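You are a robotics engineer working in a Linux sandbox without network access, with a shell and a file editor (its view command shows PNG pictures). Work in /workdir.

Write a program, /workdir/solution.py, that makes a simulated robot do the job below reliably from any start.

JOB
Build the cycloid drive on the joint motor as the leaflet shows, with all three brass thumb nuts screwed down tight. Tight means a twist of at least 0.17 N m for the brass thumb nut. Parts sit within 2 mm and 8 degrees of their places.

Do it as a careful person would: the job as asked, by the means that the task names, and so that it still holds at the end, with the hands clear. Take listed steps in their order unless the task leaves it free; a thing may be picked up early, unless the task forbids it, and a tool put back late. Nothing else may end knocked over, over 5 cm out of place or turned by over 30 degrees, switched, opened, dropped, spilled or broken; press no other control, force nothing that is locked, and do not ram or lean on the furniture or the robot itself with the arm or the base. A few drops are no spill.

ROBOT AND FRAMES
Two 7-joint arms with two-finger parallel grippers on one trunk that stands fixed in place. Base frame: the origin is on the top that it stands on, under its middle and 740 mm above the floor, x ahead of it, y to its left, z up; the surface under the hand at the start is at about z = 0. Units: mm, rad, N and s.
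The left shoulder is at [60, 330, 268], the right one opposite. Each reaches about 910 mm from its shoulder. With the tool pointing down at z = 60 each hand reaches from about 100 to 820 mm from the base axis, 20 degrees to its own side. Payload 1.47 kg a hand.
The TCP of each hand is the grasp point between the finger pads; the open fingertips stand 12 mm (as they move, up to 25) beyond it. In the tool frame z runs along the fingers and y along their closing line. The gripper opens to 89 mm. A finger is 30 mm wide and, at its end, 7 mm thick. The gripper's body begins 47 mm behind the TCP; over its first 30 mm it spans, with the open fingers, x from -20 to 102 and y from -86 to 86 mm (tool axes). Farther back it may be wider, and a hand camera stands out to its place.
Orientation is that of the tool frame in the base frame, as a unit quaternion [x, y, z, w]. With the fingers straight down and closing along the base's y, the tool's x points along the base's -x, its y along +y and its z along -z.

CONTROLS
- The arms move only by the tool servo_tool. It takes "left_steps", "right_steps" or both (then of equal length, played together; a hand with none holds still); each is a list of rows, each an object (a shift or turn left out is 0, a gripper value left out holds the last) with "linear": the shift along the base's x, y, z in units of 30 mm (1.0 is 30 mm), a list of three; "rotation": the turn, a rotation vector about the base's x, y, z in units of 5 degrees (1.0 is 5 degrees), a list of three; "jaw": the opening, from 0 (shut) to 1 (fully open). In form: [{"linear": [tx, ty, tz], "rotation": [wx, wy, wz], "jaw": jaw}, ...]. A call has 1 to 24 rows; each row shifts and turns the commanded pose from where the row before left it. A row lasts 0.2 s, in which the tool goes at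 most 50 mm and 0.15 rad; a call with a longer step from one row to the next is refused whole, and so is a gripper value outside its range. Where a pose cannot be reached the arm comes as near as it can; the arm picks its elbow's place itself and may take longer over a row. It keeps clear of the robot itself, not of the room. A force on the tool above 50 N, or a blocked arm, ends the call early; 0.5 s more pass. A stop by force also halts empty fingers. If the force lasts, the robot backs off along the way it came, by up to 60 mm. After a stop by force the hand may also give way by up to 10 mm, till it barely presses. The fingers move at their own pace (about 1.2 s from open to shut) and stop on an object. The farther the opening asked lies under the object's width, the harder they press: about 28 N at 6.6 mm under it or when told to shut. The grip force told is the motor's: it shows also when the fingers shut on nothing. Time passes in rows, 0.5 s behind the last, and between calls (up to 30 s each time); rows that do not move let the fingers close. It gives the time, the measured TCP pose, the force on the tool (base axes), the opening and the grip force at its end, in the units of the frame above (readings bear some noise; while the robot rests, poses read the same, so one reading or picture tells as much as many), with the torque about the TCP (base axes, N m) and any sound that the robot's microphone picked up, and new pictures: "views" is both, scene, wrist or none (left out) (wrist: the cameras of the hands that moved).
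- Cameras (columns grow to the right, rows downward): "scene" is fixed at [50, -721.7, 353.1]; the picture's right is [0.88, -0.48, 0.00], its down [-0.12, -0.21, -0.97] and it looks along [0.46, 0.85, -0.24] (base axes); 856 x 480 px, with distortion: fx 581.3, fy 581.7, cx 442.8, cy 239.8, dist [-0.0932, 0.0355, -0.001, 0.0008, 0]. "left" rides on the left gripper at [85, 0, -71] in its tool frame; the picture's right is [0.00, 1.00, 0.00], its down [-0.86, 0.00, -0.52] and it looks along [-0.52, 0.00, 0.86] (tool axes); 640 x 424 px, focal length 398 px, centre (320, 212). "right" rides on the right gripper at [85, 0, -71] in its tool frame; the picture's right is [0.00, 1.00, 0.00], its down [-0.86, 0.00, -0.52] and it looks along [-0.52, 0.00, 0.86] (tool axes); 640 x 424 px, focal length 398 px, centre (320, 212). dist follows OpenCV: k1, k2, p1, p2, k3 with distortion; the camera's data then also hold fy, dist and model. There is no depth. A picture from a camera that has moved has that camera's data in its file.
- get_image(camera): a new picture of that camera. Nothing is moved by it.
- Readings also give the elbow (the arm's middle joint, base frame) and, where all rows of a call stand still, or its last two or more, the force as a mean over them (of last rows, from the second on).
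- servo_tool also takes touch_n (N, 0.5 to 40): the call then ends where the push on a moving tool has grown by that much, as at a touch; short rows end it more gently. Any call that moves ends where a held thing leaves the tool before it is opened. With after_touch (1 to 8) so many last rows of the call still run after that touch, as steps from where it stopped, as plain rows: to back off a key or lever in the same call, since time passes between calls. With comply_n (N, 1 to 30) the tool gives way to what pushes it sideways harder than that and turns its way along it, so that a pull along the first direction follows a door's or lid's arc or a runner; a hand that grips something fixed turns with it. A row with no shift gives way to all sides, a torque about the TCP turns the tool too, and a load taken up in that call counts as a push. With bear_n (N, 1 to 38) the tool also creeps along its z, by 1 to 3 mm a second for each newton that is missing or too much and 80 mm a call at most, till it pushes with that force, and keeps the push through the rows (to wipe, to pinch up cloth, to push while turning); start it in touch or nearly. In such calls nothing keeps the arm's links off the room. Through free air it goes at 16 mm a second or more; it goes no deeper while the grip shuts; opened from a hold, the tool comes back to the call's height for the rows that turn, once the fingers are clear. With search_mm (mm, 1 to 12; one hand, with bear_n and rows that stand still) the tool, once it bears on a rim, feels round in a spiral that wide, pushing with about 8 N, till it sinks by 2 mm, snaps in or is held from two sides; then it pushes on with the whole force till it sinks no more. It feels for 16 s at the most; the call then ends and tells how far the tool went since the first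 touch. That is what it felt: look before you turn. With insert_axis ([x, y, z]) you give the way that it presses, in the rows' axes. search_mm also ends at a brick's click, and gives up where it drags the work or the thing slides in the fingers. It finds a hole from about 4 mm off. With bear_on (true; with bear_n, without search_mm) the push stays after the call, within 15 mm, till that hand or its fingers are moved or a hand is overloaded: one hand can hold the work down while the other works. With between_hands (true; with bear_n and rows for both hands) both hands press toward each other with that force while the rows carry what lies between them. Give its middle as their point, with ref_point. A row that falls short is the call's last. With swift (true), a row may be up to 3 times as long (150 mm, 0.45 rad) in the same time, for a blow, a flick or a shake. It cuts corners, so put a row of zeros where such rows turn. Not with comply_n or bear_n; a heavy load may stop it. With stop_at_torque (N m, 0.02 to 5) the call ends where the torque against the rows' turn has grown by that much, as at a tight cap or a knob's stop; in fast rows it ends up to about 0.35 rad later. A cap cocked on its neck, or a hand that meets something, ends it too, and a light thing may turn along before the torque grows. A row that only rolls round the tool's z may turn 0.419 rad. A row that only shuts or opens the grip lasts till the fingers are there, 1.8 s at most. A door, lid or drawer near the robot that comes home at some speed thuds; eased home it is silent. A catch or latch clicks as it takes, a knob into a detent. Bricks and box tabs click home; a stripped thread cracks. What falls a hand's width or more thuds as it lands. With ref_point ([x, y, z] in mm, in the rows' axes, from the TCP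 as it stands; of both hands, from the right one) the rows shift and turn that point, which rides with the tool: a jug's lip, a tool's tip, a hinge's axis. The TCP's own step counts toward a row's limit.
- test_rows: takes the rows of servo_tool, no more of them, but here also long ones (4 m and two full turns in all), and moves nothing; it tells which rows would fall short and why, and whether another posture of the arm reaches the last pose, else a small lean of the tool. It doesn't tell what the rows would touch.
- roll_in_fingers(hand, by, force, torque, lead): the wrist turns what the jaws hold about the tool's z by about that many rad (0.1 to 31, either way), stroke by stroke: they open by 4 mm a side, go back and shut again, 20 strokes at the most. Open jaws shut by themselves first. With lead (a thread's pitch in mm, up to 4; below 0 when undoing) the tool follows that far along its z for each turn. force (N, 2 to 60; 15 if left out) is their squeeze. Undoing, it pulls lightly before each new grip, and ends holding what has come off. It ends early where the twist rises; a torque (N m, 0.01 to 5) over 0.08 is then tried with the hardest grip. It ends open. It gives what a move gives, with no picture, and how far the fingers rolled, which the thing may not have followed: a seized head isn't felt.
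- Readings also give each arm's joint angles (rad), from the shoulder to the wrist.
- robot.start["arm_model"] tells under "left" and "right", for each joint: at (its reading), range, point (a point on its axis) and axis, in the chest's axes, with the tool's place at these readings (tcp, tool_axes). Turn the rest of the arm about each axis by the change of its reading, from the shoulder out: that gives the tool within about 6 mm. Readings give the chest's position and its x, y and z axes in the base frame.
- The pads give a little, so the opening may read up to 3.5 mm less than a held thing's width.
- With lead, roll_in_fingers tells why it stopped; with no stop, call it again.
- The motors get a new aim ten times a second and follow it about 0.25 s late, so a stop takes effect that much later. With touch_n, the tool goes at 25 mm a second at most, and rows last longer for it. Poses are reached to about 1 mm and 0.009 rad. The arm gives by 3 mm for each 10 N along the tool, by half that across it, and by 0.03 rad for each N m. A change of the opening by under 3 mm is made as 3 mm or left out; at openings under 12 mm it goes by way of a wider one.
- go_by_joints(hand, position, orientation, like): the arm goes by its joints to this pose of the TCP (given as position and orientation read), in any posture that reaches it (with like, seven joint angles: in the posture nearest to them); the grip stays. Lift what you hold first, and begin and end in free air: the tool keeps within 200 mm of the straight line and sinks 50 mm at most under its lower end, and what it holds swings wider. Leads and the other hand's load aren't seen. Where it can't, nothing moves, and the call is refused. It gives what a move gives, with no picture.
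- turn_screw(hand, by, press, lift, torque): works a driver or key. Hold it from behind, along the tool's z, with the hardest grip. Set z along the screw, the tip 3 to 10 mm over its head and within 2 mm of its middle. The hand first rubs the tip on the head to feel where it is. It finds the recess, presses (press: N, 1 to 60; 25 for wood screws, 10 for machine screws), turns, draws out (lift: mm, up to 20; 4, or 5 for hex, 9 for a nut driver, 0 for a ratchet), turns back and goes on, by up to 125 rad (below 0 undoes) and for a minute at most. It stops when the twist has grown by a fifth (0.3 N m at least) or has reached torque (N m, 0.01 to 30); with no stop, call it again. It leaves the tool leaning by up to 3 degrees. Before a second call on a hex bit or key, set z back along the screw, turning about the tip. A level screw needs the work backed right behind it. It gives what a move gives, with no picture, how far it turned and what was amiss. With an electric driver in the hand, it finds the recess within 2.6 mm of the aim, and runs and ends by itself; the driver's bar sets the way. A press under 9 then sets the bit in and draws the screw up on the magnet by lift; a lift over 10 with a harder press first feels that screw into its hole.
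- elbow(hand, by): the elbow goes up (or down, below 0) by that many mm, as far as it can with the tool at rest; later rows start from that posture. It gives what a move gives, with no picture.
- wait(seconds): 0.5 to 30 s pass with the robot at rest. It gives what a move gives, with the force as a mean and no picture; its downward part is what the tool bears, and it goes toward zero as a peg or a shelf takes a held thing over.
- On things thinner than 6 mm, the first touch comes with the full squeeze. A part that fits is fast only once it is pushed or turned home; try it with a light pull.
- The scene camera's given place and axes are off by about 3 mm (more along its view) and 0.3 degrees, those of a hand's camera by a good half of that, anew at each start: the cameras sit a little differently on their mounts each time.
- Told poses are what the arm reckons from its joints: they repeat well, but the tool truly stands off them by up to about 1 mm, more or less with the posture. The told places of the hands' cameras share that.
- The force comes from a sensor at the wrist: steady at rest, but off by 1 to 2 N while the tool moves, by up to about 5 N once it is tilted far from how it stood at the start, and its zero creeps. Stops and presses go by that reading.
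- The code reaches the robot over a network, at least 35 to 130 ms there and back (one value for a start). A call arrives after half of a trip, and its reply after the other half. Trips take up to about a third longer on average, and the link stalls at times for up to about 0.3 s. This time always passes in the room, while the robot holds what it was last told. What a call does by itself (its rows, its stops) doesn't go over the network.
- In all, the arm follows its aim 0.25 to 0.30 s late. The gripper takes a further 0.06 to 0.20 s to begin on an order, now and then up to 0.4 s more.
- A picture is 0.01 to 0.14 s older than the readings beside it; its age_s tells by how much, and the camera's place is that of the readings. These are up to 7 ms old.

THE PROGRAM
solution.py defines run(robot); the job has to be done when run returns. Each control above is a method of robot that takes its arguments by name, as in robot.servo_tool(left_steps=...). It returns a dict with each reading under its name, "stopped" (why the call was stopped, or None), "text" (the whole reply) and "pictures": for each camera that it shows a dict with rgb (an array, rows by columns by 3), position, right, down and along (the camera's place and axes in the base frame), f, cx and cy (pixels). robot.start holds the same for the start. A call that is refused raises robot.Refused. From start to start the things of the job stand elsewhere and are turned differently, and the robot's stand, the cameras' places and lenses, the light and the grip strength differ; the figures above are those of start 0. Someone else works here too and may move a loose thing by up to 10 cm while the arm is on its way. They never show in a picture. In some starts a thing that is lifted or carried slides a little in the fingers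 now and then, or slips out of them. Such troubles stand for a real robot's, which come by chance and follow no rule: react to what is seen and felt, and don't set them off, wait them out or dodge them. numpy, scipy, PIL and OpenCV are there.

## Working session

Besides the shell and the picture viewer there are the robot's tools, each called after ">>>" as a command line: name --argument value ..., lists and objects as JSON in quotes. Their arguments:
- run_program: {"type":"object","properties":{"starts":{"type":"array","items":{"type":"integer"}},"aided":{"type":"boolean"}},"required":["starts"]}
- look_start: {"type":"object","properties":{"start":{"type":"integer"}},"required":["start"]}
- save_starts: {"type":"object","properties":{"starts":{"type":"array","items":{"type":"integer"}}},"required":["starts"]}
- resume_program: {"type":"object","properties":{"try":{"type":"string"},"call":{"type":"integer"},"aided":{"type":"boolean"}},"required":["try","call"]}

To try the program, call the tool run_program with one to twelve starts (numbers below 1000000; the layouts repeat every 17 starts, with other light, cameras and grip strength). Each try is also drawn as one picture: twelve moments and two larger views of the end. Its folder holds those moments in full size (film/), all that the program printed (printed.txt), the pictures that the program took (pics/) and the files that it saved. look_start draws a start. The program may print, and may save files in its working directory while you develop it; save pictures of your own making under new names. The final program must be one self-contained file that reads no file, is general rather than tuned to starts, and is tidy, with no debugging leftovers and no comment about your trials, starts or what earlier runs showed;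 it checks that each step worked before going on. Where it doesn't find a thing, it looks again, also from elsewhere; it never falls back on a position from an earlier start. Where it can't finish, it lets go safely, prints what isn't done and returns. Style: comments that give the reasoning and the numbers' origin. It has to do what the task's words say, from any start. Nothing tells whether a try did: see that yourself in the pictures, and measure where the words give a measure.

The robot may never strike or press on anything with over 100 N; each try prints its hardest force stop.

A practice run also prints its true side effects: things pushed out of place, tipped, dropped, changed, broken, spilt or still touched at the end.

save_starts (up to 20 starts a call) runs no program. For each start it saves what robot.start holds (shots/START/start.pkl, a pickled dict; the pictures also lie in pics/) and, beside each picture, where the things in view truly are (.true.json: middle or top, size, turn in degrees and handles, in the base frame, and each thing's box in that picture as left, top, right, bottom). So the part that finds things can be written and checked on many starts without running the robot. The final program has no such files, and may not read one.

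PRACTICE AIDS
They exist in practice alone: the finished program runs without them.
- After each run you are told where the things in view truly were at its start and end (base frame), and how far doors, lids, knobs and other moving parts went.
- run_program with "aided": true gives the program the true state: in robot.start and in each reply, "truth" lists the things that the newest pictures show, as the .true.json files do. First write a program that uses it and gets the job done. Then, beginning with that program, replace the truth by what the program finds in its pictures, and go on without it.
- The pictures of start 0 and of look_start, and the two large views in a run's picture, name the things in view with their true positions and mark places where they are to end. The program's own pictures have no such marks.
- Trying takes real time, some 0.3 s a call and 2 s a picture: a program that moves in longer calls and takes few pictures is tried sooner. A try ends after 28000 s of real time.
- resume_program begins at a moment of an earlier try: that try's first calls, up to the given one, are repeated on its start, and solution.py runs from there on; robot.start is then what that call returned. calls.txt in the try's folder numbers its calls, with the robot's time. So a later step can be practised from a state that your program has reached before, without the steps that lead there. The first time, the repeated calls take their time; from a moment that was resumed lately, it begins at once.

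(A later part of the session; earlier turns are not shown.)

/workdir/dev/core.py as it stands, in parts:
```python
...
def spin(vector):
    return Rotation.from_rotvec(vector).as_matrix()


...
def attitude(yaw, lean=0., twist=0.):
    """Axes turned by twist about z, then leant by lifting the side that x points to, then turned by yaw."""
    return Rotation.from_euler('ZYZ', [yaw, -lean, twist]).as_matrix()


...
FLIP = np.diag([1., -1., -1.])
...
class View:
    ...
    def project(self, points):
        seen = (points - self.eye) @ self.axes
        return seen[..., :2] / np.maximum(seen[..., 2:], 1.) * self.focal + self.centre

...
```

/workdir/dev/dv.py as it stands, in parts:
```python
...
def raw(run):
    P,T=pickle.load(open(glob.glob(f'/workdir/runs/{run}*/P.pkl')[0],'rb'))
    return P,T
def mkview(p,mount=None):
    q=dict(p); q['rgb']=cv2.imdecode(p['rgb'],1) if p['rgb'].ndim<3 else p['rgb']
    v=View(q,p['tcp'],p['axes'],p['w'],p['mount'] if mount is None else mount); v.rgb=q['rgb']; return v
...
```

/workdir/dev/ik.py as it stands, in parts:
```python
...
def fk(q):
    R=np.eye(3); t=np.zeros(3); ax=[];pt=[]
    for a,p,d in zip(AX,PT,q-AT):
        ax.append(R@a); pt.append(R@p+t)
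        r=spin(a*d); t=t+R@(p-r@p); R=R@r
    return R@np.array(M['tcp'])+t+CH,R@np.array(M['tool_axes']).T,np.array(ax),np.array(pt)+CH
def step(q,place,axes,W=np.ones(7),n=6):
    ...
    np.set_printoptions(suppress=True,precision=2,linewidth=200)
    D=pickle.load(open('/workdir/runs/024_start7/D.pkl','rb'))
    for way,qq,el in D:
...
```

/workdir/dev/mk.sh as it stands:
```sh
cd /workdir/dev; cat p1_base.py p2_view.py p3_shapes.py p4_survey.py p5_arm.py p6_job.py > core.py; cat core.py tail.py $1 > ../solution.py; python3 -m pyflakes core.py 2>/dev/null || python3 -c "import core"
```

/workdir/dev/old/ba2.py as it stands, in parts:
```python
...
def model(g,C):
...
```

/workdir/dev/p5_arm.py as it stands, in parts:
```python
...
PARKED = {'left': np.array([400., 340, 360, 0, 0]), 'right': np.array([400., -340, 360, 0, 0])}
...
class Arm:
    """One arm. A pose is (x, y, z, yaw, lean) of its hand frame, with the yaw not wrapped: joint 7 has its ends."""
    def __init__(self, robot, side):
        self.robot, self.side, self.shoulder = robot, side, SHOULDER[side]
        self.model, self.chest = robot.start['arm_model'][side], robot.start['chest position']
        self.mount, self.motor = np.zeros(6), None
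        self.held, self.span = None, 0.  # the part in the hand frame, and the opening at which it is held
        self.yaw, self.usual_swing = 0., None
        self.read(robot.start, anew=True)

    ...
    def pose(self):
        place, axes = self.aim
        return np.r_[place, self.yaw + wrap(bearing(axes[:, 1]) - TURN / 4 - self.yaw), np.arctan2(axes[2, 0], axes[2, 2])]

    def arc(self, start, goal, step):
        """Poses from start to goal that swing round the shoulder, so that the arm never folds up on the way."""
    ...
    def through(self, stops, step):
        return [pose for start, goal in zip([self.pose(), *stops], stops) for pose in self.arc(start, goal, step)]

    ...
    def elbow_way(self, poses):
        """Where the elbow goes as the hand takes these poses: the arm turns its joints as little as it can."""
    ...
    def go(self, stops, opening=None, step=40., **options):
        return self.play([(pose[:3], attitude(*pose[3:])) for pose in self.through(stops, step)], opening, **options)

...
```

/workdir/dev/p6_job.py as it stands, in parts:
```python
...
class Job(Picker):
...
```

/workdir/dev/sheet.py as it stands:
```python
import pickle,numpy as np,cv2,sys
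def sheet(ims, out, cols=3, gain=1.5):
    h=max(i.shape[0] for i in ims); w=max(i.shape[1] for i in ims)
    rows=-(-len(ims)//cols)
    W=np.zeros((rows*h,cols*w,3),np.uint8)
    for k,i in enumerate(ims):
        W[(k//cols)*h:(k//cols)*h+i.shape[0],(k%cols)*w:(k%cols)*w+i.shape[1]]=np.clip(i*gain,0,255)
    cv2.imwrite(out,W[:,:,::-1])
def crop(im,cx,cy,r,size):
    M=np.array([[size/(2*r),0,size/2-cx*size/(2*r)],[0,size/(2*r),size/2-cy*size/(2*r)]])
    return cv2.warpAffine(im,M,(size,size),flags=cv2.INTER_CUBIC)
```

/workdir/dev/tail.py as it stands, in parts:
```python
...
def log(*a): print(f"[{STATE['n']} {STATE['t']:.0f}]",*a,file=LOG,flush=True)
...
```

```bash
cd /workdir; grep -n "^\[3[4-8][0-9] " runs/025_start5/log.txt | cut -c1-220; sed -n '1,30p' runs/025_start6/log.txt | cut -c1-260
```

```text
166:[340 414]    servo_tool left {'touch_n': 3} [292.7, 202.0, 30.4] [0.2, 0.1, 0.1] 13.6 stopped in row 10 (left hand): the force on the tool changed by as much as was asked; the  []
167:[342 416] set_aside roller [288.17 205.35   7.  ] tilt 0.00 yaw 0.02 hand [314.13 191.17 106.7   -0.5   -0.3 ]
168:[345 423]    go_by_joints left {} [400.3, 339.7, 359.9] [-0.1, 0.2, 0.1] 26.0  []
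169:[347 427] approach roller [288.17 205.35   7.  ] tilt 0.00 yaw 0.02 left [288.17 205.35  28.1   -0.52   0.  ] cost -12.0 elbow [-138.  173.  426.] swing -233
170:[349 428] located roller [287.53 204.6    7.01] tilt 0.00 yaw -0.00 d [-0.64 -0.75  0.01] share 0.76
171:[349 428] located roller [286.16 205.07   7.  ] tilt 1.57 yaw 1.29 d [-2.02 -0.28  0.  ] share 0.51
172:[349 428] identified roller [287.53 204.6    7.01] tilt 0.00 yaw -0.00 share 0.76
173:[352 430] located roller [287.54 204.98   7.11] tilt 0.00 yaw -0.00 d [0.01 0.38 0.11] share 0.76
174:[352 430] located roller [286.28 205.42   6.97] tilt 1.57 yaw -2.00 d [-1.25  0.82 -0.03] share 0.49
175:[352 430] identified roller [287.54 204.98   7.11] tilt 0.00 yaw -0.00 share 0.76
176:[357 434] home_in [-0.74 -0.18  0.09]
177:[360 440] pick roller [ -0.27  -0.   -20.89] tilt 0.00 yaw 0.52 w 13.6 at [287.1 204.3  44.3]
178:[362 441] located hand roller [ -0.4    0.17 -20.92] tilt 0.00 yaw 0.52 d [-0.13  0.17 -0.03] share 0.89
179:[366 447] located hand roller [ -0.44   0.14 -20.94] tilt 0.00 yaw 0.52 d [-0.04 -0.03 -0.03] share 0.89
180:[369 452]    servo_tool left {'touch_n': 4} [335.8, -61.0, 74.1] [0.1, -0.1, 0.9] 13.6 stopped in row 10 (left hand): the force on the tool changed by as much as was asked; the  []
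181:[369 452] insert roller True yaw -0.91 off [ 0.37 -0.6   0.15] w 13.6
182:[373 455] located roller [335.41 -60.71  53.75] tilt 0.00 yaw 0.00 d [ 0.18 -0.7   0.75] share 0.77
183:[375 461]    servo_tool left {} [423.2, 262.2, 362.8] [0.1, 0.0, 0.2] 18.9 stopped in row 24 (left hand): the arm was blocked (forearm on something outside); the com []
184:[375 461] travel no left [400. 340. 360.   0.   0.]
185:[377 466]    go_by_joints left {} [399.8, 339.8, 360.2] [0.0, -0.5, 0.0] 18.9  []
186:[380 470] approach roller [291.96 356.64   7.  ] tilt 0.00 yaw -0.67 left [291.96 356.64  28.1    0.     0.  ] cost -11.4 elbow [-74.  140.  454.1] swing -173
187:[382 471] located roller [292.6  356.02   7.01] tilt 0.00 yaw -0.00 d [ 0.64 -0.62  0.01] share 0.80
188:[382 471] located roller [290.89 356.01   7.  ] tilt 1.57 yaw -1.51 d [-1.08 -0.63  0.  ] share 0.47
189:[382 471] identified roller [292.6  356.02   7.01] tilt 0.00 yaw -0.00 share 0.80
190:[385 474] located roller [292.4  356.3    7.12] tilt 0.00 yaw 0.00 d [-0.2   0.29  0.12] share 0.71
191:[385 474] located roller [290.9  356.1    6.99] tilt 1.57 yaw -1.49 d [-1.7   0.08 -0.01] share 0.45
192:[385 474] identified roller [292.4  356.3    7.12] tilt 0.00 yaw 0.00 share 0.71
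[2 4]    go_by_joints right {} [400.2, -340.0, 359.6] [-0.1, 0.3, 0.2] 88.9  []
[4 10]    go_by_joints left {} [399.7, 339.9, 359.8] [0.5, -0.3, 0.0] 88.9  []
[31 39]    go_by_joints left {} [399.6, 340.1, 360.3] [0.3, -0.3, 0.1] 0.0  []
[48 60] calibrate left motor [334.76  29.98] -0.0016 mount [ 0.56  0.14  1.81  0.25 -0.38 -0.39] cam -88.4 leaflet [582.  22.   0.   0.]
[51 67]    go_by_joints left {} [400.4, 340.2, 359.7] [-0.1, -0.4, 0.1] 0.0  []
[67 86] calibrate right motor [335.12  29.96] -0.0036 mount [-0.18 -0.66  3.7   0.7   0.    0.06] cam -89.0 leaflet [582.  22.   0.   0.]
[67 86] likeliest hub [   0.96  442.   -302.      0.  ]
[67 86] likeliest large bearing [  1.59 160.   -22.     0.  ]
[67 86] likeliest small bearing [  0.87 222.    50.     0.  ]
[67 86] sort_out 16/16 co(423,-196) di(237,-178) nu(462,30) nu(468,226) nu(570,299) ro(357,201) ro(411,161) ro(134,199) ro(179,122) ro(285,249) ro(213,-70) ro(438,334) ro(451,-23) hu(442,-302) la(160,-22) sm(222,50)
[70 99] approach roller [450.67 -23.44   7.  ] tilt 0.00 yaw -1.00 right [450.67 -23.44  28.1    0.52   0.  ] cost -11.9 elbow [ 140.8 -287.8  551.1] swing -17
[72 100] located roller [451.29 -24.14   7.01] tilt 0.00 yaw -0.00 d [ 0.61 -0.71  0.01] share 0.85
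[72 100] located roller [449.66 -25.06   7.  ] tilt 1.57 yaw -1.03 d [-1.02 -1.62  0.  ] share 0.58
[72 100] identified roller [451.29 -24.14   7.01] tilt 0.00 yaw -0.00 share 0.85
[75 103] located roller [451.34 -23.93   6.97] tilt 0.00 yaw -0.00 d [ 0.05  0.21 -0.03] share 0.86
[75 103] located roller [449.83 -25.35   7.02] tilt 1.57 yaw 2.24 d [-1.46 -1.21  0.02] share 0.55
[75 103] identified roller [451.34 -23.93   6.97] tilt 0.00 yaw -0.00 share 0.86
[82 112] pick roller [  0.16   0.   -21.53] tilt 0.00 yaw -0.52 w 13.5 at [450.9 -24.9  44.6]
[84 113] located hand roller [  0.    -0.   -21.53] tilt 0.00 yaw -0.52 d [-0.15 -0.   -0.  ] share 0.89
[86 115]    servo_tool right {} [415.9, 2.6, 123.0] [0.1, -0.2, -0.8] 0.0 stopped in row 7 (right hand): the held thing left the tool; the commanded pose is now the []
[86 115] play RAISED Missed()
[114 148] likeliest hub [   0.86  442.   -302.      0.  ]
[114 148] likeliest large bearing [  1.67 160.   -20.     0.  ]
[114 148] likeliest small bearing [  0.98 222.    50.     0.  ]
[114 148] sort_out 15/16 co(422,-196) di(238,-177) nu(468,225) nu(570,298) nu(465,23) ro(357,200) ro(286,250) ro(438,333) ro(134,198) ro(179,122) ro(213,-70) ro(412,160) hu(442,-302) la(160,-20) sm(222,50)
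[115 154]    go_by_joints left {} [400.2, 340.1, 360.1] [-0.3, -0.1, 0.0] 0.0  []
[141 184] likeliest hub [   1.1  442.  -304.     0. ]
[141 184] likeliest large bearing [  1.65 160.   -20.     0.  ]
[141 184] likeliest small bearing [  1.04 222.    50.     0.  ]
[141 184] sort_out 15/16 co(422,-197) di(238,-178) nu(468,226) nu(570,299) nu(464,22) ro(357,201) ro(411,161) ro(180,122) ro(286,249) ro(213,-70) ro(438,334) ro(134,198) hu(442,-304) la(160,-20) sm(222,50)
```

```bash
cd /workdir; cat dev/dv.py; grep -n "^\[\(6[0-9]\|9[0-9]\|1[2-9][0-9]\|4[3-8][0-9]\) " runs/025_start7/log.txt | cut -c1-240
```

```text
import pickle,glob,sys,time
from sheet import *
exec(open('/workdir/dev/core.py').read())
np.set_printoptions(suppress=True, precision=2, linewidth=190)
def raw(run):
    P,T=pickle.load(open(glob.glob(f'/workdir/runs/{run}*/P.pkl')[0],'rb'))
    return P,T
def mkview(p,mount=None):
    q=dict(p); q['rgb']=cv2.imdecode(p['rgb'],1) if p['rgb'].ndim<3 else p['rgb']
    v=View(q,p['tcp'],p['axes'],p['w'],p['mount'] if mount is None else mount); v.rgb=q['rgb']; return v
def overlay(v,shape,pose,size=400,r=None,gain=150,label=''):
    pts,px,n,looks=sighted(v,shape,pose); sh,st=nearest_edges(v,px,n,looks,2)
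    if not len(px): px=v.project(pose[None,:3]); r=r or 80
    c=(px.min(0)+px.max(0))/2; r=r or np.ptp(px,axis=0).max()*.62+6
    im=np.ascontiguousarray(np.clip(crop(v.image*(.75+.25*v.free[...,None]).astype('f4'),c[0],c[1],r,size)*gain,0,255).astype(np.uint8))
    for p,s,w in zip(px,sh,st):
        q=(p-c)*size/(2*r)+size/2; cv2.circle(im,tuple(int(x) for x in np.round(q)),1,(0,255,0) if w>2*FAINT and abs(s)<1.2 else (255,0,255),-1)
    cv2.putText(im,label,(3,14),0,.45,(255,255,0))
    return im
def show_fits(run,ns=None,cols=5,size=320,out='/workdir/pics/s.png'):
    P,T=raw(run); ims=[]
    for n,p in P.items():
        if ns is None or n in ns:
            for name,p0,p1,sh,hand in p.get('fits',[]):
                v=mkview(p)
                if hand: v.in_hand()
                ims.append(overlay(v,KINDS[name].shape,p1,size,label=f'{n} {name} {sh:.2f}'))
    sheet(ims,out,cols,1)
def fits_of(run,ns,size=300):
    P,T=raw(run); ims=[]
    for n in ns:
        p=P[n]
        for name,p0,p1,sh,hand in p.get('fits',[]):
            v=mkview(p)
            if hand:
                v.in_hand()
                t=min(p['truth'] or [],key=lambda t:np.linalg.norm(t['centre']-p['tcp']+[0,0,20]),default=None)
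                if t: print(run,n,name,'fit',p1,'true centre',(t['centre']-p['tcp'])@p['axes'],t['tilt'],t['name'])
            ims.append(overlay(v,KINDS[name].shape,p1,size,label=f'{run[-2:]} {n} {name} {sh:.2f}'))
    return ims
6:[68 91] calibrate right motor [334.72 130.27] 0.0027 mount [-0.81 -0.49  0.83 -0.45  0.39  0.49] cam -84.5 leaflet [574. 130.   0.   0.]
7:[68 91] likeliest hub [   0.77  400.   -108.      0.  ]
8:[68 91] likeliest large bearing [   1.6  382.  -236.     0. ]
9:[68 91] likeliest small bearing [  1.4 460.   20.    0. ]
10:[68 91] sort_out 15/16 co(231,-36) di(501,-82) nu(505,6) nu(296,304) nu(463,288) ro(158,63) ro(449,231) ro(505,92) ro(513,153) ro(315,422) ro(416,348) ro(152,378) hu(400,-108) la(382,-236) sm(460,20)
12:[98 139] likeliest hub [   0.93  400.   -108.      0.  ]
13:[98 139] likeliest large bearing [   1.66  382.   -236.      0.  ]
14:[98 139] likeliest small bearing [  0.49 174.    60.     0.  ]
15:[98 139] sort_out 16/16 co(231,-36) di(501,-82) nu(505,6) nu(297,304) nu(463,288) ro(158,63) ro(505,92) ro(449,231) ro(513,153) ro(315,422) ro(416,347) ro(152,377) ro(463,18) hu(400,-108) la(382,-236) sm(174,60)
16:[99 151]    go_by_joints left {} [400.1, 340.0, 360.5] [-0.5, 0.5, -0.5] 0.0  []
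27:[120 176]    servo_tool left {'touch_n': 4} [375.6, 130.6, 74.3] [-0.2, 0.6, -0.5] 14.0 stopped in row 10 (left hand): the force on the tool changed by as much as was asked; the  []
28:[120 176] insert roller True yaw -0.12 off [ 0.36 -0.18  0.06] w 14.0
29:[124 180] located roller [375.16 130.77  52.59] tilt 0.00 yaw 0.00 d [ 0.04  0.09 -0.41] share 0.76
30:[127 184] approach roller [462.78  18.07   7.  ] tilt 0.00 yaw 0.12 left [462.78  18.07  28.1   -0.79   0.  ] cost -11.7 elbow [ 87.8 192.  530. ] swing -92
31:[129 185] located roller [455.92  20.45   7.01] tilt 0.00 yaw -0.00 d [-6.86  2.38  0.01] share 0.41
32:[129 185] located roller [454.74  20.88   7.  ] tilt 1.57 yaw 1.48 d [-8.04  2.81 -0.  ] share 0.44
33:[129 185] identified roller [455.92  20.45   7.01] tilt 0.00 yaw -0.00 share 0.41
34:[132 188] located roller [455.76  20.49   7.02] tilt 0.00 yaw -0.00 d [-0.16  0.04  0.02] share 0.34
35:[132 188] located roller [455.79  21.66   7.06] tilt 1.57 yaw -0.04 d [-0.13  1.21  0.06] share 0.35
36:[132 188] identified roller [455.76  20.49   7.02] tilt 0.00 yaw -0.00 share 0.34
37:[133 190] examine RAISED Missed()
38:[136 198]    go_by_joints left {} [399.7, 340.1, 359.9] [-0.1, 0.7, -0.3] 24.1  []
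39:[162 224] likeliest hub [   0.81  400.   -110.      0.  ]
40:[162 224] likeliest large bearing [   1.6  384.  -236.     0. ]
41:[162 224] likeliest small bearing [  1.2 460.   20.    0. ]
42:[162 224] sort_out 15/15 co(232,-36) di(502,-83) nu(505,6) nu(296,305) nu(462,289) ro(416,347) ro(505,92) ro(513,153) ro(153,377) ro(158,64) ro(315,422) ro(234,120) hu(400,-110) la(384,-236) sm(460,20)
43:[163 232]    go_by_joints left {} [399.9, 340.1, 360.4] [-0.2, 0.4, -0.3] 0.0  []
44:[166 238] approach roller [234.22 120.1    7.  ] tilt 0.00 yaw -0.32 left [234.22 120.1   28.1   -0.     0.  ] cost -9.3 elbow [-175.1  159.9  334.7] swing -290
45:[168 239] located roller [234.55 119.72   7.01] tilt 0.00 yaw -0.00 d [ 0.34 -0.38  0.01] share 0.89
46:[168 239] located roller [234.87 119.79   6.99] tilt 1.57 yaw -1.77 d [ 0.66 -0.31 -0.01] share 0.47
47:[168 239] identified roller [234.55 119.72   7.01] tilt 0.00 yaw -0.00 share 0.89
48:[171 242] located roller [234.38 119.83   7.14] tilt 0.00 yaw -0.00 d [-0.17  0.11  0.14] share 0.78
49:[171 242] located roller [233.43 119.36   6.96] tilt 1.57 yaw 1.72 d [-1.13 -0.36 -0.04] share 0.58
50:[171 242] identified roller [234.38 119.83   7.14] tilt 0.00 yaw -0.00 share 0.78
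51:[173 243]   test left left hand would fall short: row 1 (row 1: the arm would meet the robot's body; short by 45.0 mm and 0.0 rad; a
52:[173 243] examine REPLAN
53:[174 244] pick None
54:[178 253] approach roller [234.38 119.83   7.14] tilt 0.00 yaw -0.00 left [234.38 119.83  28.24   0.     0.  ] cost -11.3 elbow [-175.1  160.   334.9] swing -289
55:[180 254] located roller [234.49 119.78   7.01] tilt 0.00 yaw -0.00 d [ 0.11 -0.05  0.01] share 0.91
56:[180 254] located roller [232.94 119.32   7.  ] tilt 1.57 yaw 1.76 d [-1.44 -0.51 -0.  ] share 0.49
57:[180 254] identified roller [234.49 119.78   7.01] tilt 0.00 yaw -0.00 share 0.91
58:[183 256] located roller [234.32 119.87   7.16] tilt 0.00 yaw -0.00 d [-0.17  0.1   0.16] share 0.79
59:[183 256] located roller [233.43 119.4    6.96] tilt 1.57 yaw 1.72 d [-1.06 -0.37 -0.04] share 0.60
60:[183 256] identified roller [234.32 119.87   7.16] tilt 0.00 yaw -0.00 share 0.79
61:[185 258]   test left left hand would fall short: row 1 (row 1: the arm would meet the robot's body; short by 45.0 mm and 0.0 rad; a
62:[185 258] examine REPLAN
63:[186 259] pick None
64:[190 268] approach roller [234.32 119.87   7.16] tilt 0.00 yaw -0.00 left [234.32 119.87  28.26  -0.     0.  ] cost -11.3 elbow [-173.1  154.1  324. ] swing -292
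65:[192 269] located roller [234.4  119.83   7.01] tilt 0.00 yaw -0.00 d [ 0.08 -0.04  0.01] share 0.85
66:[192 269] located roller [233.07 119.4    7.  ] tilt 1.57 yaw 1.76 d [-1.25 -0.47 -0.  ] share 0.49
67:[192 269] identified roller [234.4  119.83   7.01] tilt 0.00 yaw -0.00 share 0.85
68:[195 272] located roller [234.27 119.81   7.05] tilt 0.00 yaw 0.00 d [-0.12 -0.02  0.05] share 0.86
69:[195 272] located roller [233.7  119.65   6.99] tilt 1.57 yaw -1.49 d [-0.7  -0.19 -0.01] share 0.62
70:[195 272] identified roller [234.27 119.81   7.05] tilt 0.00 yaw 0.00 share 0.86
181:[431 581]    servo_tool left {'touch_n': 4} [335.1, 127.6, 75.3] [-0.2, 0.6, 0.3] 22.0 stopped in row 9 (left hand): the force on the tool changed by as much as was asked; the c []
182:[431 581] insert small bearing True yaw -1.17 off [-0.17 -0.4   0.33] w 22.0
183:[435 585] located small bearing [335.39 127.38  52.97] tilt 0.00 yaw 0.00 d [-0.03 -0.13 -0.03] share 0.79
184:[438 591]    go_by_joints left {} [400.2, 340.4, 360.3] [0.2, 0.7, 0.0] 26.8  []
185:[441 598] approach disc [501.55 -82.68  14.  ] tilt 0.00 yaw 0.86 right [501.55 -82.68  35.3    1.05   0.  ] cost -9.4 elbow [ 145.9 -287.   550. ] swing -4
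186:[443 599] located disc [499.72 -82.09  13.92] tilt 0.00 yaw 0.71 d [-1.83  0.58 -0.08] share 0.88
187:[443 599] identified disc [499.72 -82.09  13.92] tilt 0.00 yaw 0.71 share 0.88
188:[446 602] located disc [499.73 -82.09  13.94] tilt 0.00 yaw 0.71 d [ 0.01  0.   -0.06] share 0.45
189:[446 602] identified disc [499.73 -82.09  13.94] tilt 0.00 yaw 0.71 share 0.45
190:[447 603] examine RAISED Missed()
191:[475 635] likeliest hub [   0.77  400.   -108.      0.  ]
192:[475 635] likeliest large bearing [   1.62  384.   -236.      0.  ]
193:[475 635] sort_out 7/7 co(232,-37) di(465,-162) nu(505,6) nu(297,304) nu(463,288) hu(400,-108) la(384,-236)
194:[478 644] approach disc [ 464.51 -162.38   14.  ] tilt 0.00 yaw -0.90 right [ 464.51 -162.38   35.3     0.52    0.  ] cost -10.9 elbow [  88.9 -317.1  564.1] swing 1
195:[480 645] located disc [ 462.67 -162.98   13.92] tilt 0.00 yaw 0.79 d [-1.84 -0.6  -0.08] share 0.94
196:[480 645] identified disc [ 462.67 -162.98   13.92] tilt 0.00 yaw 0.79 share 0.94
197:[483 648] located disc [ 462.89 -162.91   13.87] tilt 0.00 yaw 0.79 d [ 0.22  0.07 -0.13] share 0.88
198:[483 648] identified disc [ 462.89 -162.91   13.87] tilt 0.00 yaw 0.79 share 0.88
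199:[488 655] pick disc [  0.66  -0.   -21.44] tilt 0.00 yaw 0.27 w 29.2 at [ 462.2 -163.2   51.3]
```

```bash
cd /workdir/dev; cat > t_elbow3.py <<'E'
from ik import *
np.set_printoptions(suppress=True,precision=2,linewidth=200)
class R: start=S
a=Arm(R,'left')
P=PARKED['left']; q=np.array([-1.026,-0.663,0.675,2.082,0.398,1.602,-0.443])
stops=[P,[288,205,360,-.52,0],[288,205,188,-.52,0],[288,205,44,-.52,0],[335,-60,110,-.91,0],[335,-60,74,-.91,0],[335,-60,150,-.91,0],[335,-60,360,-.91,0],P]
stops=[np.array(s,float) for s in stops]
for s,g in zip(stops,stops[1:]):
    for p in a.arc(s,g,35):
        q=step(q,p[:3],attitude(*p[3:]))
        if g[2]==360 and g is not stops[1]: print('   ',p,fk(q)[3][3],q)
    print(g,fk(q)[3][3],q)
E
python3 t_elbow3.py; sed -n 370,378p ../runs/025_start5/calls.txt
```

```text
[288.   205.   360.    -0.52   0.  ] [-106.25  176.49  461.46] [-0.62 -1.01  0.57  2.24  0.49  1.8  -0.68]
[288.   205.   188.    -0.52   0.  ] [-136.84  170.03  423.86] [-0.53 -1.13  0.84  2.71  0.75  1.44 -0.73]
[288.   205.    44.    -0.52   0.  ] [-93.29 157.25 455.84] [-0.62 -0.91  1.37  2.88  1.19  0.99 -0.83]
[335.   -60.   110.    -0.91   0.  ] [-39.9  115.27 448.39] [-0.91 -0.89  1.67  2.1   0.99  1.18 -0.63]
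[335.   -60.    74.    -0.91   0.  ] [-36.32 104.51 436.83] [-0.95 -0.92  1.75  2.12  1.06  1.12 -0.66]
[335.   -60.   150.    -0.91   0.  ] [-42.06 126.17 459.48] [-0.87 -0.86  1.57  2.07  0.92  1.25 -0.6 ]
    [335.   -60.   185.    -0.91   0.  ] [-42.25 134.45 467.83] [-0.85 -0.83  1.5   2.02  0.87  1.32 -0.57]
    [335.   -60.   220.    -0.91   0.  ] [-40.56 141.59 475.4 ] [-0.83 -0.81  1.44  1.97  0.82  1.39 -0.55]
    [335.   -60.   255.    -0.91   0.  ] [-36.8  147.71 482.54] [-0.83 -0.78  1.39  1.9   0.77  1.47 -0.53]
    [335.   -60.   290.    -0.91   0.  ] [-30.77 153.01 489.51] [-0.84 -0.75  1.35  1.82  0.73  1.54 -0.51]
    [335.   -60.   325.    -0.91   0.  ] [-22.23 157.67 496.41] [-0.86 -0.72  1.32  1.72  0.7   1.62 -0.48]
    [335.   -60.   360.    -0.91   0.  ] [-10.9  161.81 503.19] [-0.89 -0.69  1.31  1.62  0.67  1.7  -0.46]
[335.   -60.   360.    -0.91   0.  ] [-10.9  161.81 503.19] [-0.89 -0.69  1.31  1.62  0.67  1.7  -0.46]
    [354.28 -33.99 360.    -0.85   0.  ] [ -6.97 163.28 505.38] [-0.9  -0.68  1.28  1.65  0.65  1.69 -0.46]
    [371.36  -7.16 360.    -0.79   0.  ] [ -3.32 164.71 507.37] [-0.92 -0.68  1.24  1.69  0.64  1.68 -0.47]
    [386.2   20.31 360.    -0.73   0.  ] [  0.03 166.06 509.15] [-0.94 -0.67  1.2   1.72  0.62  1.67 -0.48]
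    [398.82  48.25 360.    -0.67   0.  ] [  3.1  167.28 510.72] [-0.95 -0.67  1.16  1.76  0.61  1.67 -0.48]
    [409.2   76.49 360.    -0.61   0.  ] [  5.89 168.34 512.07] [-0.97 -0.67  1.12  1.79  0.6   1.66 -0.49]
    [417.37 104.84 360.    -0.55   0.  ] [  8.43 169.21 513.19] [-0.98 -0.67  1.09  1.82  0.58  1.66 -0.49]
    [423.35 133.16 360.    -0.49   0.  ] [ 10.74 169.86 514.09] [-1.   -0.67  1.05  1.85  0.57  1.65 -0.5 ]
    [427.19 161.26 360.    -0.42   0.  ] [ 12.85 170.28 514.77] [-1.01 -0.67  1.01  1.88  0.56  1.65 -0.5 ]
    [428.95 189.01 360.    -0.36   0.  ] [ 14.77 170.46 515.25] [-1.03 -0.68  0.97  1.91  0.54  1.64 -0.51]
    [428.68 216.25 360.    -0.3    0.  ] [ 16.54 170.39 515.52] [-1.05 -0.68  0.93  1.94  0.53  1.64 -0.51]
    [426.47 242.82 360.    -0.24   0.  ] [ 18.18 170.06 515.59] [-1.07 -0.69  0.89  1.97  0.52  1.64 -0.51]
    [422.4  268.61 360.    -0.18   0.  ] [ 19.71 169.48 515.47] [-1.08 -0.69  0.85  2.    0.5   1.64 -0.51]
    [416.56 293.48 360.    -0.12   0.  ] [ 21.15 168.64 515.15] [-1.1  -0.7   0.81  2.02  0.49  1.64 -0.51]
    [409.05 317.31 360.    -0.06   0.  ] [ 22.53 167.55 514.64] [-1.12 -0.71  0.77  2.05  0.47  1.64 -0.52]
    [400. 340. 360.   0.   0.] [ 23.86 166.19 513.95] [-1.14 -0.72  0.73  2.07  0.46  1.64 -0.52]
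[400. 340. 360.   0.   0.] [ 23.86 166.19 513.95] [-1.14 -0.72  0.73  2.07  0.46  1.64 -0.52]
370 452.6 s servo_tool
371 453.9 s servo_tool
372 455.0 s wait
373 455.0 s get_image
374 455.3 s test_rows
375 461.4 s servo_tool
376 462.4 s servo_tool
377 465.5 s go_by_joints
378 466.4 s servo_tool
```

```bash
cd /workdir/dev; python3 - <<'E'
import pickle
S=pickle.load(open('/workdir/shots/5/start.pkl','rb'))
open('model5.py','w').write('MODEL='+repr(S['arm_model'])+'\n')
E
cat model5.py > exp_e2.py; cat >> exp_e2.py <<'E'
def _run(robot):
    log(robot.start.keys())
    robot.start=dict(robot.start); w=robot.wait(seconds=.5); robot.start.update(w); robot.start.setdefault('arm_model',MODEL)
    j=Job(robot); a=j.arms[0]; log(a.joints,a.elbow,a.pose())
    s=a.pose(); up=np.r_[s[:2],360,s[3:]]
    way=np.array([s]+a.through([PARKED['left']],35)); way[:,2]=360; way=a.through([*way,PARKED['left']],45.5)
    pred=a.elbow_way(way)[1::2]; log(len(way))
    for i in range(0,len(way),2):
        st=a.go(way[i:i+2],step=46); log(st,a.place,a.elbow,pred[min(i+1,len(way)-1)],a.joints)
        if st or a.elbow[1]>440: break
E
sh mk.sh exp_e2.py
```

```text
(no output)
```

>>> resume_program --try "runs/025_start5" --call 372

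```text
start 5: the program ran to its end; ended at 465 s after 8 calls; force stops 0; side effects: none; picture: runs/026_start5/film.png
truly, at the start (base frame, mm): bronze roller middle [304.0, 99.0, 7.0], turned -83.0 degrees; bronze roller middle [175.0, 121.0, 7.0], turned -101.0 degrees; bronze roller middle [399.0, 130.0, 7.0], turned -29.0 degrees; bronze roller middle [292.0, 356.0, 7.0], turned -171.0 degrees; bronze roller middle [466.0, -145.0, 7.0], turned 96.0 degrees; bronze roller middle [223.0, -82.0, 7.0], turned -176.0 degrees; bronze roller middle [205.0, 268.0, 7.0], turned 46.0 degrees; bronze roller middle [481.0, 139.0, 7.0], turned 149.0 degrees; small bearing middle [338.0, -343.0, 7.0], turned 41.0 degrees; large bearing middle [510.0, -24.0, 5.0], turned -77.0 degrees; lobed disc middle [204.0, -177.0, 9.0], turned -154.0 degrees; output hub middle [141.0, -12.0, 25.0], turned 56.0 degrees; three-armed cover middle [458.0, -266.0, 9.0], turned -96.0 degrees; brass thumb nut middle [232.0, 114.0, 7.0], turned 88.0 degrees; brass thumb nut middle [150.0, 233.0, 7.0], turned -90.0 degrees; brass thumb nut middle [212.0, 325.0, 7.0], turned -21.0 degrees
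truly, at the end (base frame, mm): bronze roller middle [375.0, -20.0, 53.0], turned -48.0 degrees; bronze roller middle [307.0, 8.0, 53.0], turned -108.0 degrees; bronze roller middle [335.0, 20.0, 53.0], turned -43.0 degrees; bronze roller middle [292.0, 356.0, 7.0], turned -171.0 degrees; bronze roller middle [307.0, -48.0, 53.0], turned 104.0 degrees; bronze roller middle [363.0, 8.0, 53.0], turned -131.0 degrees; bronze roller middle [335.0, -60.0, 53.0], turned 23.0 degrees; bronze roller middle [295.0, -20.0, 53.0], turned 150.0 degrees; small bearing middle [338.0, -343.0, 7.0], turned 41.0 degrees; large bearing middle [510.0, -24.0, 5.0], turned -77.0 degrees; lobed disc middle [204.0, -177.0, 9.0], turned -154.0 degrees; output hub middle [141.0, -12.0, 25.0], turned 56.0 degrees; three-armed cover middle [458.0, -266.0, 9.0], turned -96.0 degrees; brass thumb nut middle [232.0, 114.0, 7.0], turned 88.0 degrees; brass thumb nut middle [150.0, 233.0, 7.0], turned -90.0 degrees; brass thumb nut middle [212.0, 325.0, 7.0], turned -21.0 degrees
```

```bash
cd /workdir; cat runs/026_start5/log.txt | cut -c1-400
```

```text
[0 0] dict_keys(['stopped', 'text', 't', 'left_position', 'left_orientation', 'left_force', 'left_mean force', 'left_torque', 'left_gripper_width', 'left_finger_force', 'left_joint angles', 'left_elbow', 'right_position', 'right_orientation', 'right_force', 'right_mean force', 'right_torque', 'right_gripper_width', 'right_finger_force', 'right_joint angles', 'right_elbow', 'chest position', 'chest
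[1 456] [-1.06 -0.3   1.96  2.12  0.36  0.93 -0.22] [ 51.1 213.2 542. ] [336.4  -60.7  149.6   -0.91   0.  ]
[1 456] 22
[2 457] None [336.5 -61.1 234.2] [ 73.9 266.8 559.2] [ 70.25 262.48 557.82] [-0.88 -0.09  1.8   2.    0.1   1.12 -0.03]
[3 458] None [335.9 -61.1 318.1] [100.  297.1 560.9] [111.07 305.36 560.34] [-0.78  0.06  1.76  1.79 -0.06  1.35  0.09]
[4 459] None [354.3 -36.3 360.3] [111.9 311.9 560.9] [118.98  38.02 271.34] [-0.84  0.12  1.81  1.69 -0.11  1.48  0.13]
[5 461] None [383.7  13.8 360.5] [137.  359.1 554. ] [ 99.75 318.65 -26.9 ] [-0.99  0.29  1.96  1.75 -0.27  1.5   0.26]
[6 462] None [406.9  67.3 360.3] [143.9 398.  545. ] [ 32.57 306.78 -27.53] [-1.13  0.42  2.05  1.81 -0.37  1.53  0.34]
[7 464] None [421.4 121.  360.2] [136.9 431.1 537. ] [ 29.27 321.2  -27.97] [-1.28  0.51  2.12  1.86 -0.43  1.57  0.39]
[8 465] None [428.  173.6 360.3] [126.2 462.1 525.9] [ 70.33  73.03 418.21] [-1.4   0.6   2.18  1.9  -0.48  1.61  0.45]
[8 465] cpu 0 elbow y (462.1, 8, [428.0, 173.6, 360.3])
```

```bash
cd /workdir/dev; cat > t_elbow4.py <<'E'
from ik import *
np.set_printoptions(suppress=True,precision=2,linewidth=200)
class R: start=S
a=Arm(R,'left')
def elbow_way(self, poses, lam, n=2):
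    joints, way = self.joints, []
    for pose in np.repeat(poses, n, 0):
        axes = np.r_[self.model['axis'], self.model['tool_axes']]
        points = np.r_[self.model['point'], [self.model['tcp']]] + self.chest
        for k, turn in reversed(list(enumerate(spin(axes[:7] * (joints - self.model['at'])[:, None])))):
            axes[k:], points[k:] = axes[k:] @ turn.T, (points[k:] - points[k]) @ turn.T + points[k]
        way.append(points[3])
        off = np.r_[(pose[:3] - points[7])/300, Rotation.from_matrix(attitude(*pose[3:]) @ FLIP @ axes[7:]).as_rotvec()]
        J=np.c_[np.cross(axes[:7], points[7] - points[:7])/300, axes[:7]]
        joints = joints + J@np.linalg.solve(J.T@J+lam*np.eye(6),off)
    return np.array(way)
D=pickle.load(open('/workdir/runs/024_start7/D.pkl','rb'))
for lam in (1e-3,3e-3,1e-2,3e-2):
  for n in (2,3):
    a.joints=np.array([-1.06,-0.3,1.96,2.12,0.36,0.93,-0.22]); s=np.array([336.4,-60.7,149.6,-.91,0]); a.aim=(s[:3],attitude(*s[3:])); a.yaw=-.91
    way=np.array([s]+a.through([PARKED['left']],35)); way[:,2]=360; way=a.through([*way,PARKED['left']],45.5)
    print(lam,n,elbow_way(a,way,lam,n)[n-1::n][1::2,1].round())
    err=[]
    for way,qq,el in D:
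        if way is not None: err.append(elbow_way(a,way,lam,n)[-1]-el)
        a.joints=np.array(qq)
    print('    ',abs(np.array(err)).max(0))
E
python3 t_elbow4.py; echo real 267 297 312 359 398 431 462
```

```text
0.001 2 [261. 299. 312. 362. 399. 432. 463. 490. 512. 529. 536.]
     [6.12 7.45 5.76]
0.001 3 [262. 295. 305. 359. 396. 431. 461. 488. 511. 528. 535.]
     [2.71 7.46 5.37]
0.003 2 [261. 296. 307. 360. 398. 432. 462. 489. 511. 529. 536.]
     [6.7  7.57 5.58]
0.003 3 [262. 294. 312. 360. 397. 431. 462. 489. 511. 529. 535.]
     [2.82 7.48 5.38]
0.01 2 [258. 289. 301. 354. 395. 430. 461. 488. 510. 527. 534.]
     [8.6  7.95 4.96]
0.01 3 [261. 291. 305. 357. 396. 430. 461. 488. 510. 528. 535.]
     [3.42 7.56 5.41]
0.03 2 [253. 282. 294. 333. 388. 425. 457. 485. 507. 525. 533.]
     [13.21  8.92  3.6 ]
0.03 3 [257. 285. 298. 348. 393. 428. 459. 486. 509. 526. 533.]
     [5.67 7.84 5.34]
real 267 297 312 359 398 431 462
```

```bash
cd /workdir/dev; cat sheet.py; cat > t2.py <<'E'
from dv import *
P,T=raw('025_start6'); ims=[]
for n in sorted(P):
    if 86<n<160:
        v=mkview(P[n])
        for pt in ([466,20,7],[386,98,10]):
            c=v.project(np.array(pt,float))
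            if 20<c[0]<620 and 20<c[1]<404:
                r=45*v.focal/np.linalg.norm(v.eye-pt); im=np.ascontiguousarray(crop(v.rgb,c[0],c[1],r,220)); cv2.putText(im,f'{n} {pt[0]}',(3,14),0,.45,(255,255,0)); ims.append((pt[0],im))
sheet([i for _,i in sorted(ims,key=lambda x:x[0])],'/workdir/pics/s.png',8,1)
E
python3 t2.py
```

```text
import pickle,numpy as np,cv2,sys
def sheet(ims, out, cols=3, gain=1.5):
    h=max(i.shape[0] for i in ims); w=max(i.shape[1] for i in ims)
    rows=-(-len(ims)//cols)
    W=np.zeros((rows*h,cols*w,3),np.uint8)
    for k,i in enumerate(ims):
        W[(k//cols)*h:(k//cols)*h+i.shape[0],(k%cols)*w:(k%cols)*w+i.shape[1]]=np.clip(i*gain,0,255)
    cv2.imwrite(out,W[:,:,::-1])
def crop(im,cx,cy,r,size):
    M=np.array([[size/(2*r),0,size/2-cx*size/(2*r)],[0,size/(2*r),size/2-cy*size/(2*r)]])
    return cv2.warpAffine(im,M,(size,size),flags=cv2.INTER_CUBIC)
```

View /workdir/pics/s.png

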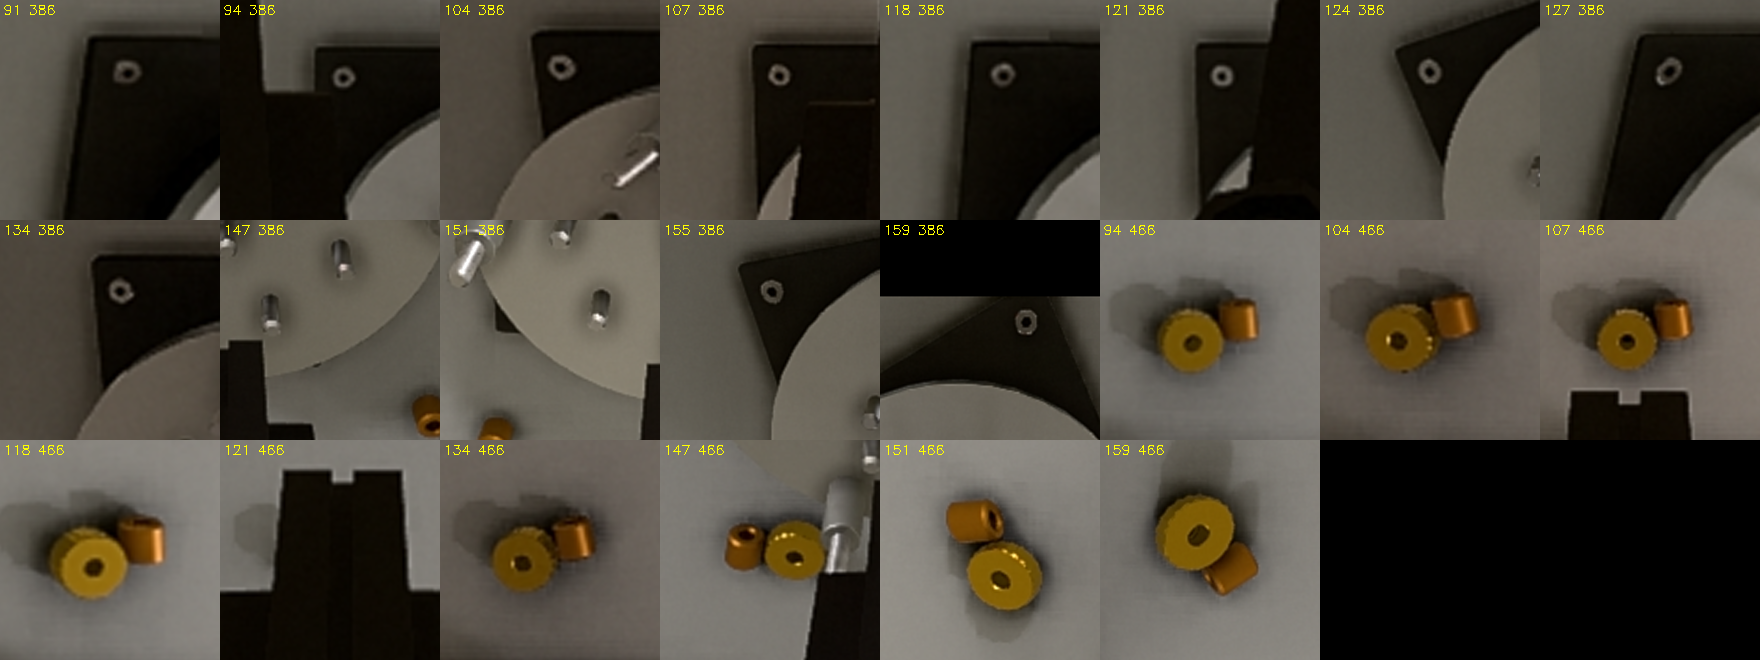

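```bash
cd /workdir/dev; cat t_survey.py exp_survey.py; ls ../runs | tr '\n' ' '; du -sh ../runs; df -h /workdir | tail -1
```

```text
exec(open('dv.py').read())
for path in sys.argv[1:]:
    V,T=load(path); V=[v for k,v in V.items() if k[0] in 'LR' and len(k)==2]; t0=time.time()
    m,s=find_motor(V); motor=np.r_[m,0,0]; lf,s2=find_leaflet(V,motor)
    tl=([t for t in T if 'leaf' in t['name']]+[dict(centre=[0,0],yaw=-90)])[0]; a=np.radians(tl['yaw']+90)
    print(path[8:20],'motor',m,round(s,2),'leaf err',lf[:2]-(tl['centre'][:2]-96.5*unit(a)),round(np.degrees(lf[3]-a)),round(s2,2),time.time()-t0)
    M=[open_table(v,motor,lf) for v in V]
    B=[b for v,m in zip(V,M) for b in coloured_blobs(v,m)]
    def near(xy):
        def c(t): return np.array(t['centre'][:2])-(17.7*unit(np.radians(t['yaw']+90)) if 'cover' in t['name'] else 0)
        t=min(T,key=lambda t:np.hypot(*(c(t)-xy))); return t,np.hypot(*(c(t)-xy))
    G={}
    for b in B:
        t,d=near(b[1:3]); G.setdefault((t['name'][-6:],*map(int,t['centre'][:2])) if d<10 else 'false',[]).append((b[0][0],int(b[4]),round(d,1)) if d<10 else (b[0],*np.round(b[1:])))
    for k,g in G.items(): print('  ',k,str(g).replace('np.float64','').replace(' ',''))
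    for name,f,z,r in (('small',lambda v:seal(v,(1,-1,0),8.8,14),14,11),('large',lambda v:seal(v,(-1,0,1),15.2,10),10,18),('hub',lambda v:roundness(v,27,21)+roundness(v,12,50),35,27)):
        S=[f(v) for v in V]; W=[(ring_mean(flatten(v,m,z),0,r)>.9).astype('f4') for v,m in zip(V,M)]
        xy,s=best_cell(S,W); t,d=near(xy)
        far=(np.hypot(*(TABLE-xy).transpose(2,0,1))>25).astype('f4'); xy2,s2=best_cell(S,[w*far for w in W])
        print('  ',name,t['name'],round(d,1),round(s,3),'2nd',xy2,near(xy2)[0]['name'],round(near(xy2)[1]),round(s2,3))
    print(time.time()-t0)

import pickle
np.set_printoptions(suppress=True, precision=2, linewidth=170)
def run(robot):
    A={s:Arm(robot,s) for s in SHOULDER}; P={}; T={}
    def go(a,*pose):
        r=a.follow(a.arc(a.pose(),np.array(pose,float)),opening=0); print(a.side,pose,r,a.place,a.joints,a.reply[a.side+'_elbow'],a.reply['t'])
    def pic(a,name):
        o=robot.get_image(camera=a.side); p=o['pictures'][a.side]; p.update(tcp=a.place,R=a.axes,w=a.width,side=a.side); P[name]=p
        for t in o.get('truth',[]): T[t['name'],tuple(t['centre'])]=t
    L,R=A['left'],A['right']
    for a in (L,R):
        p=a.pose(); print(p); go(a,p[0],p[1],340,p[3],0)
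    go(R,400,-330,340,0,0)
    for k,pose in enumerate([(540,330,340,0,.35),(340,340,330,0,0),(340,80,330,-.3,0),(540,80,340,0,.35)]):
        go(L,*pose); pic(L,f'L{k}')
    go(L,400,330,340,0,0)
    for k,pose in enumerate([(340,-300,330,0,0),(340,-80,330,.3,0),(540,-40,340,0,.35),(540,-260,340,0,.35)]):
        go(R,*pose); pic(R,f'R{k}')
    pickle.dump((P,list(T.values())),open('P.pkl','wb'))
002_start0 003_start0 004_start0 005_start0 006_start0 007_start0 008_start0 008_start4 009_start4 010_start4 011_start1 012_start1 013_start1 014_start1 015_start0 015_start2 015_start3 015_start4 015_start5 015_start6 016_start7 017_start7 018_start0 019_start0 020_start0 021_start0 022_start0 023_start10 023_start14 023_start8 023_start9 024_start7 025_start5 025_start6 025_start7 025_start9 026_start5 1.8G	../runs
/dev/vda        252G  3.6G   78G   5% /
```

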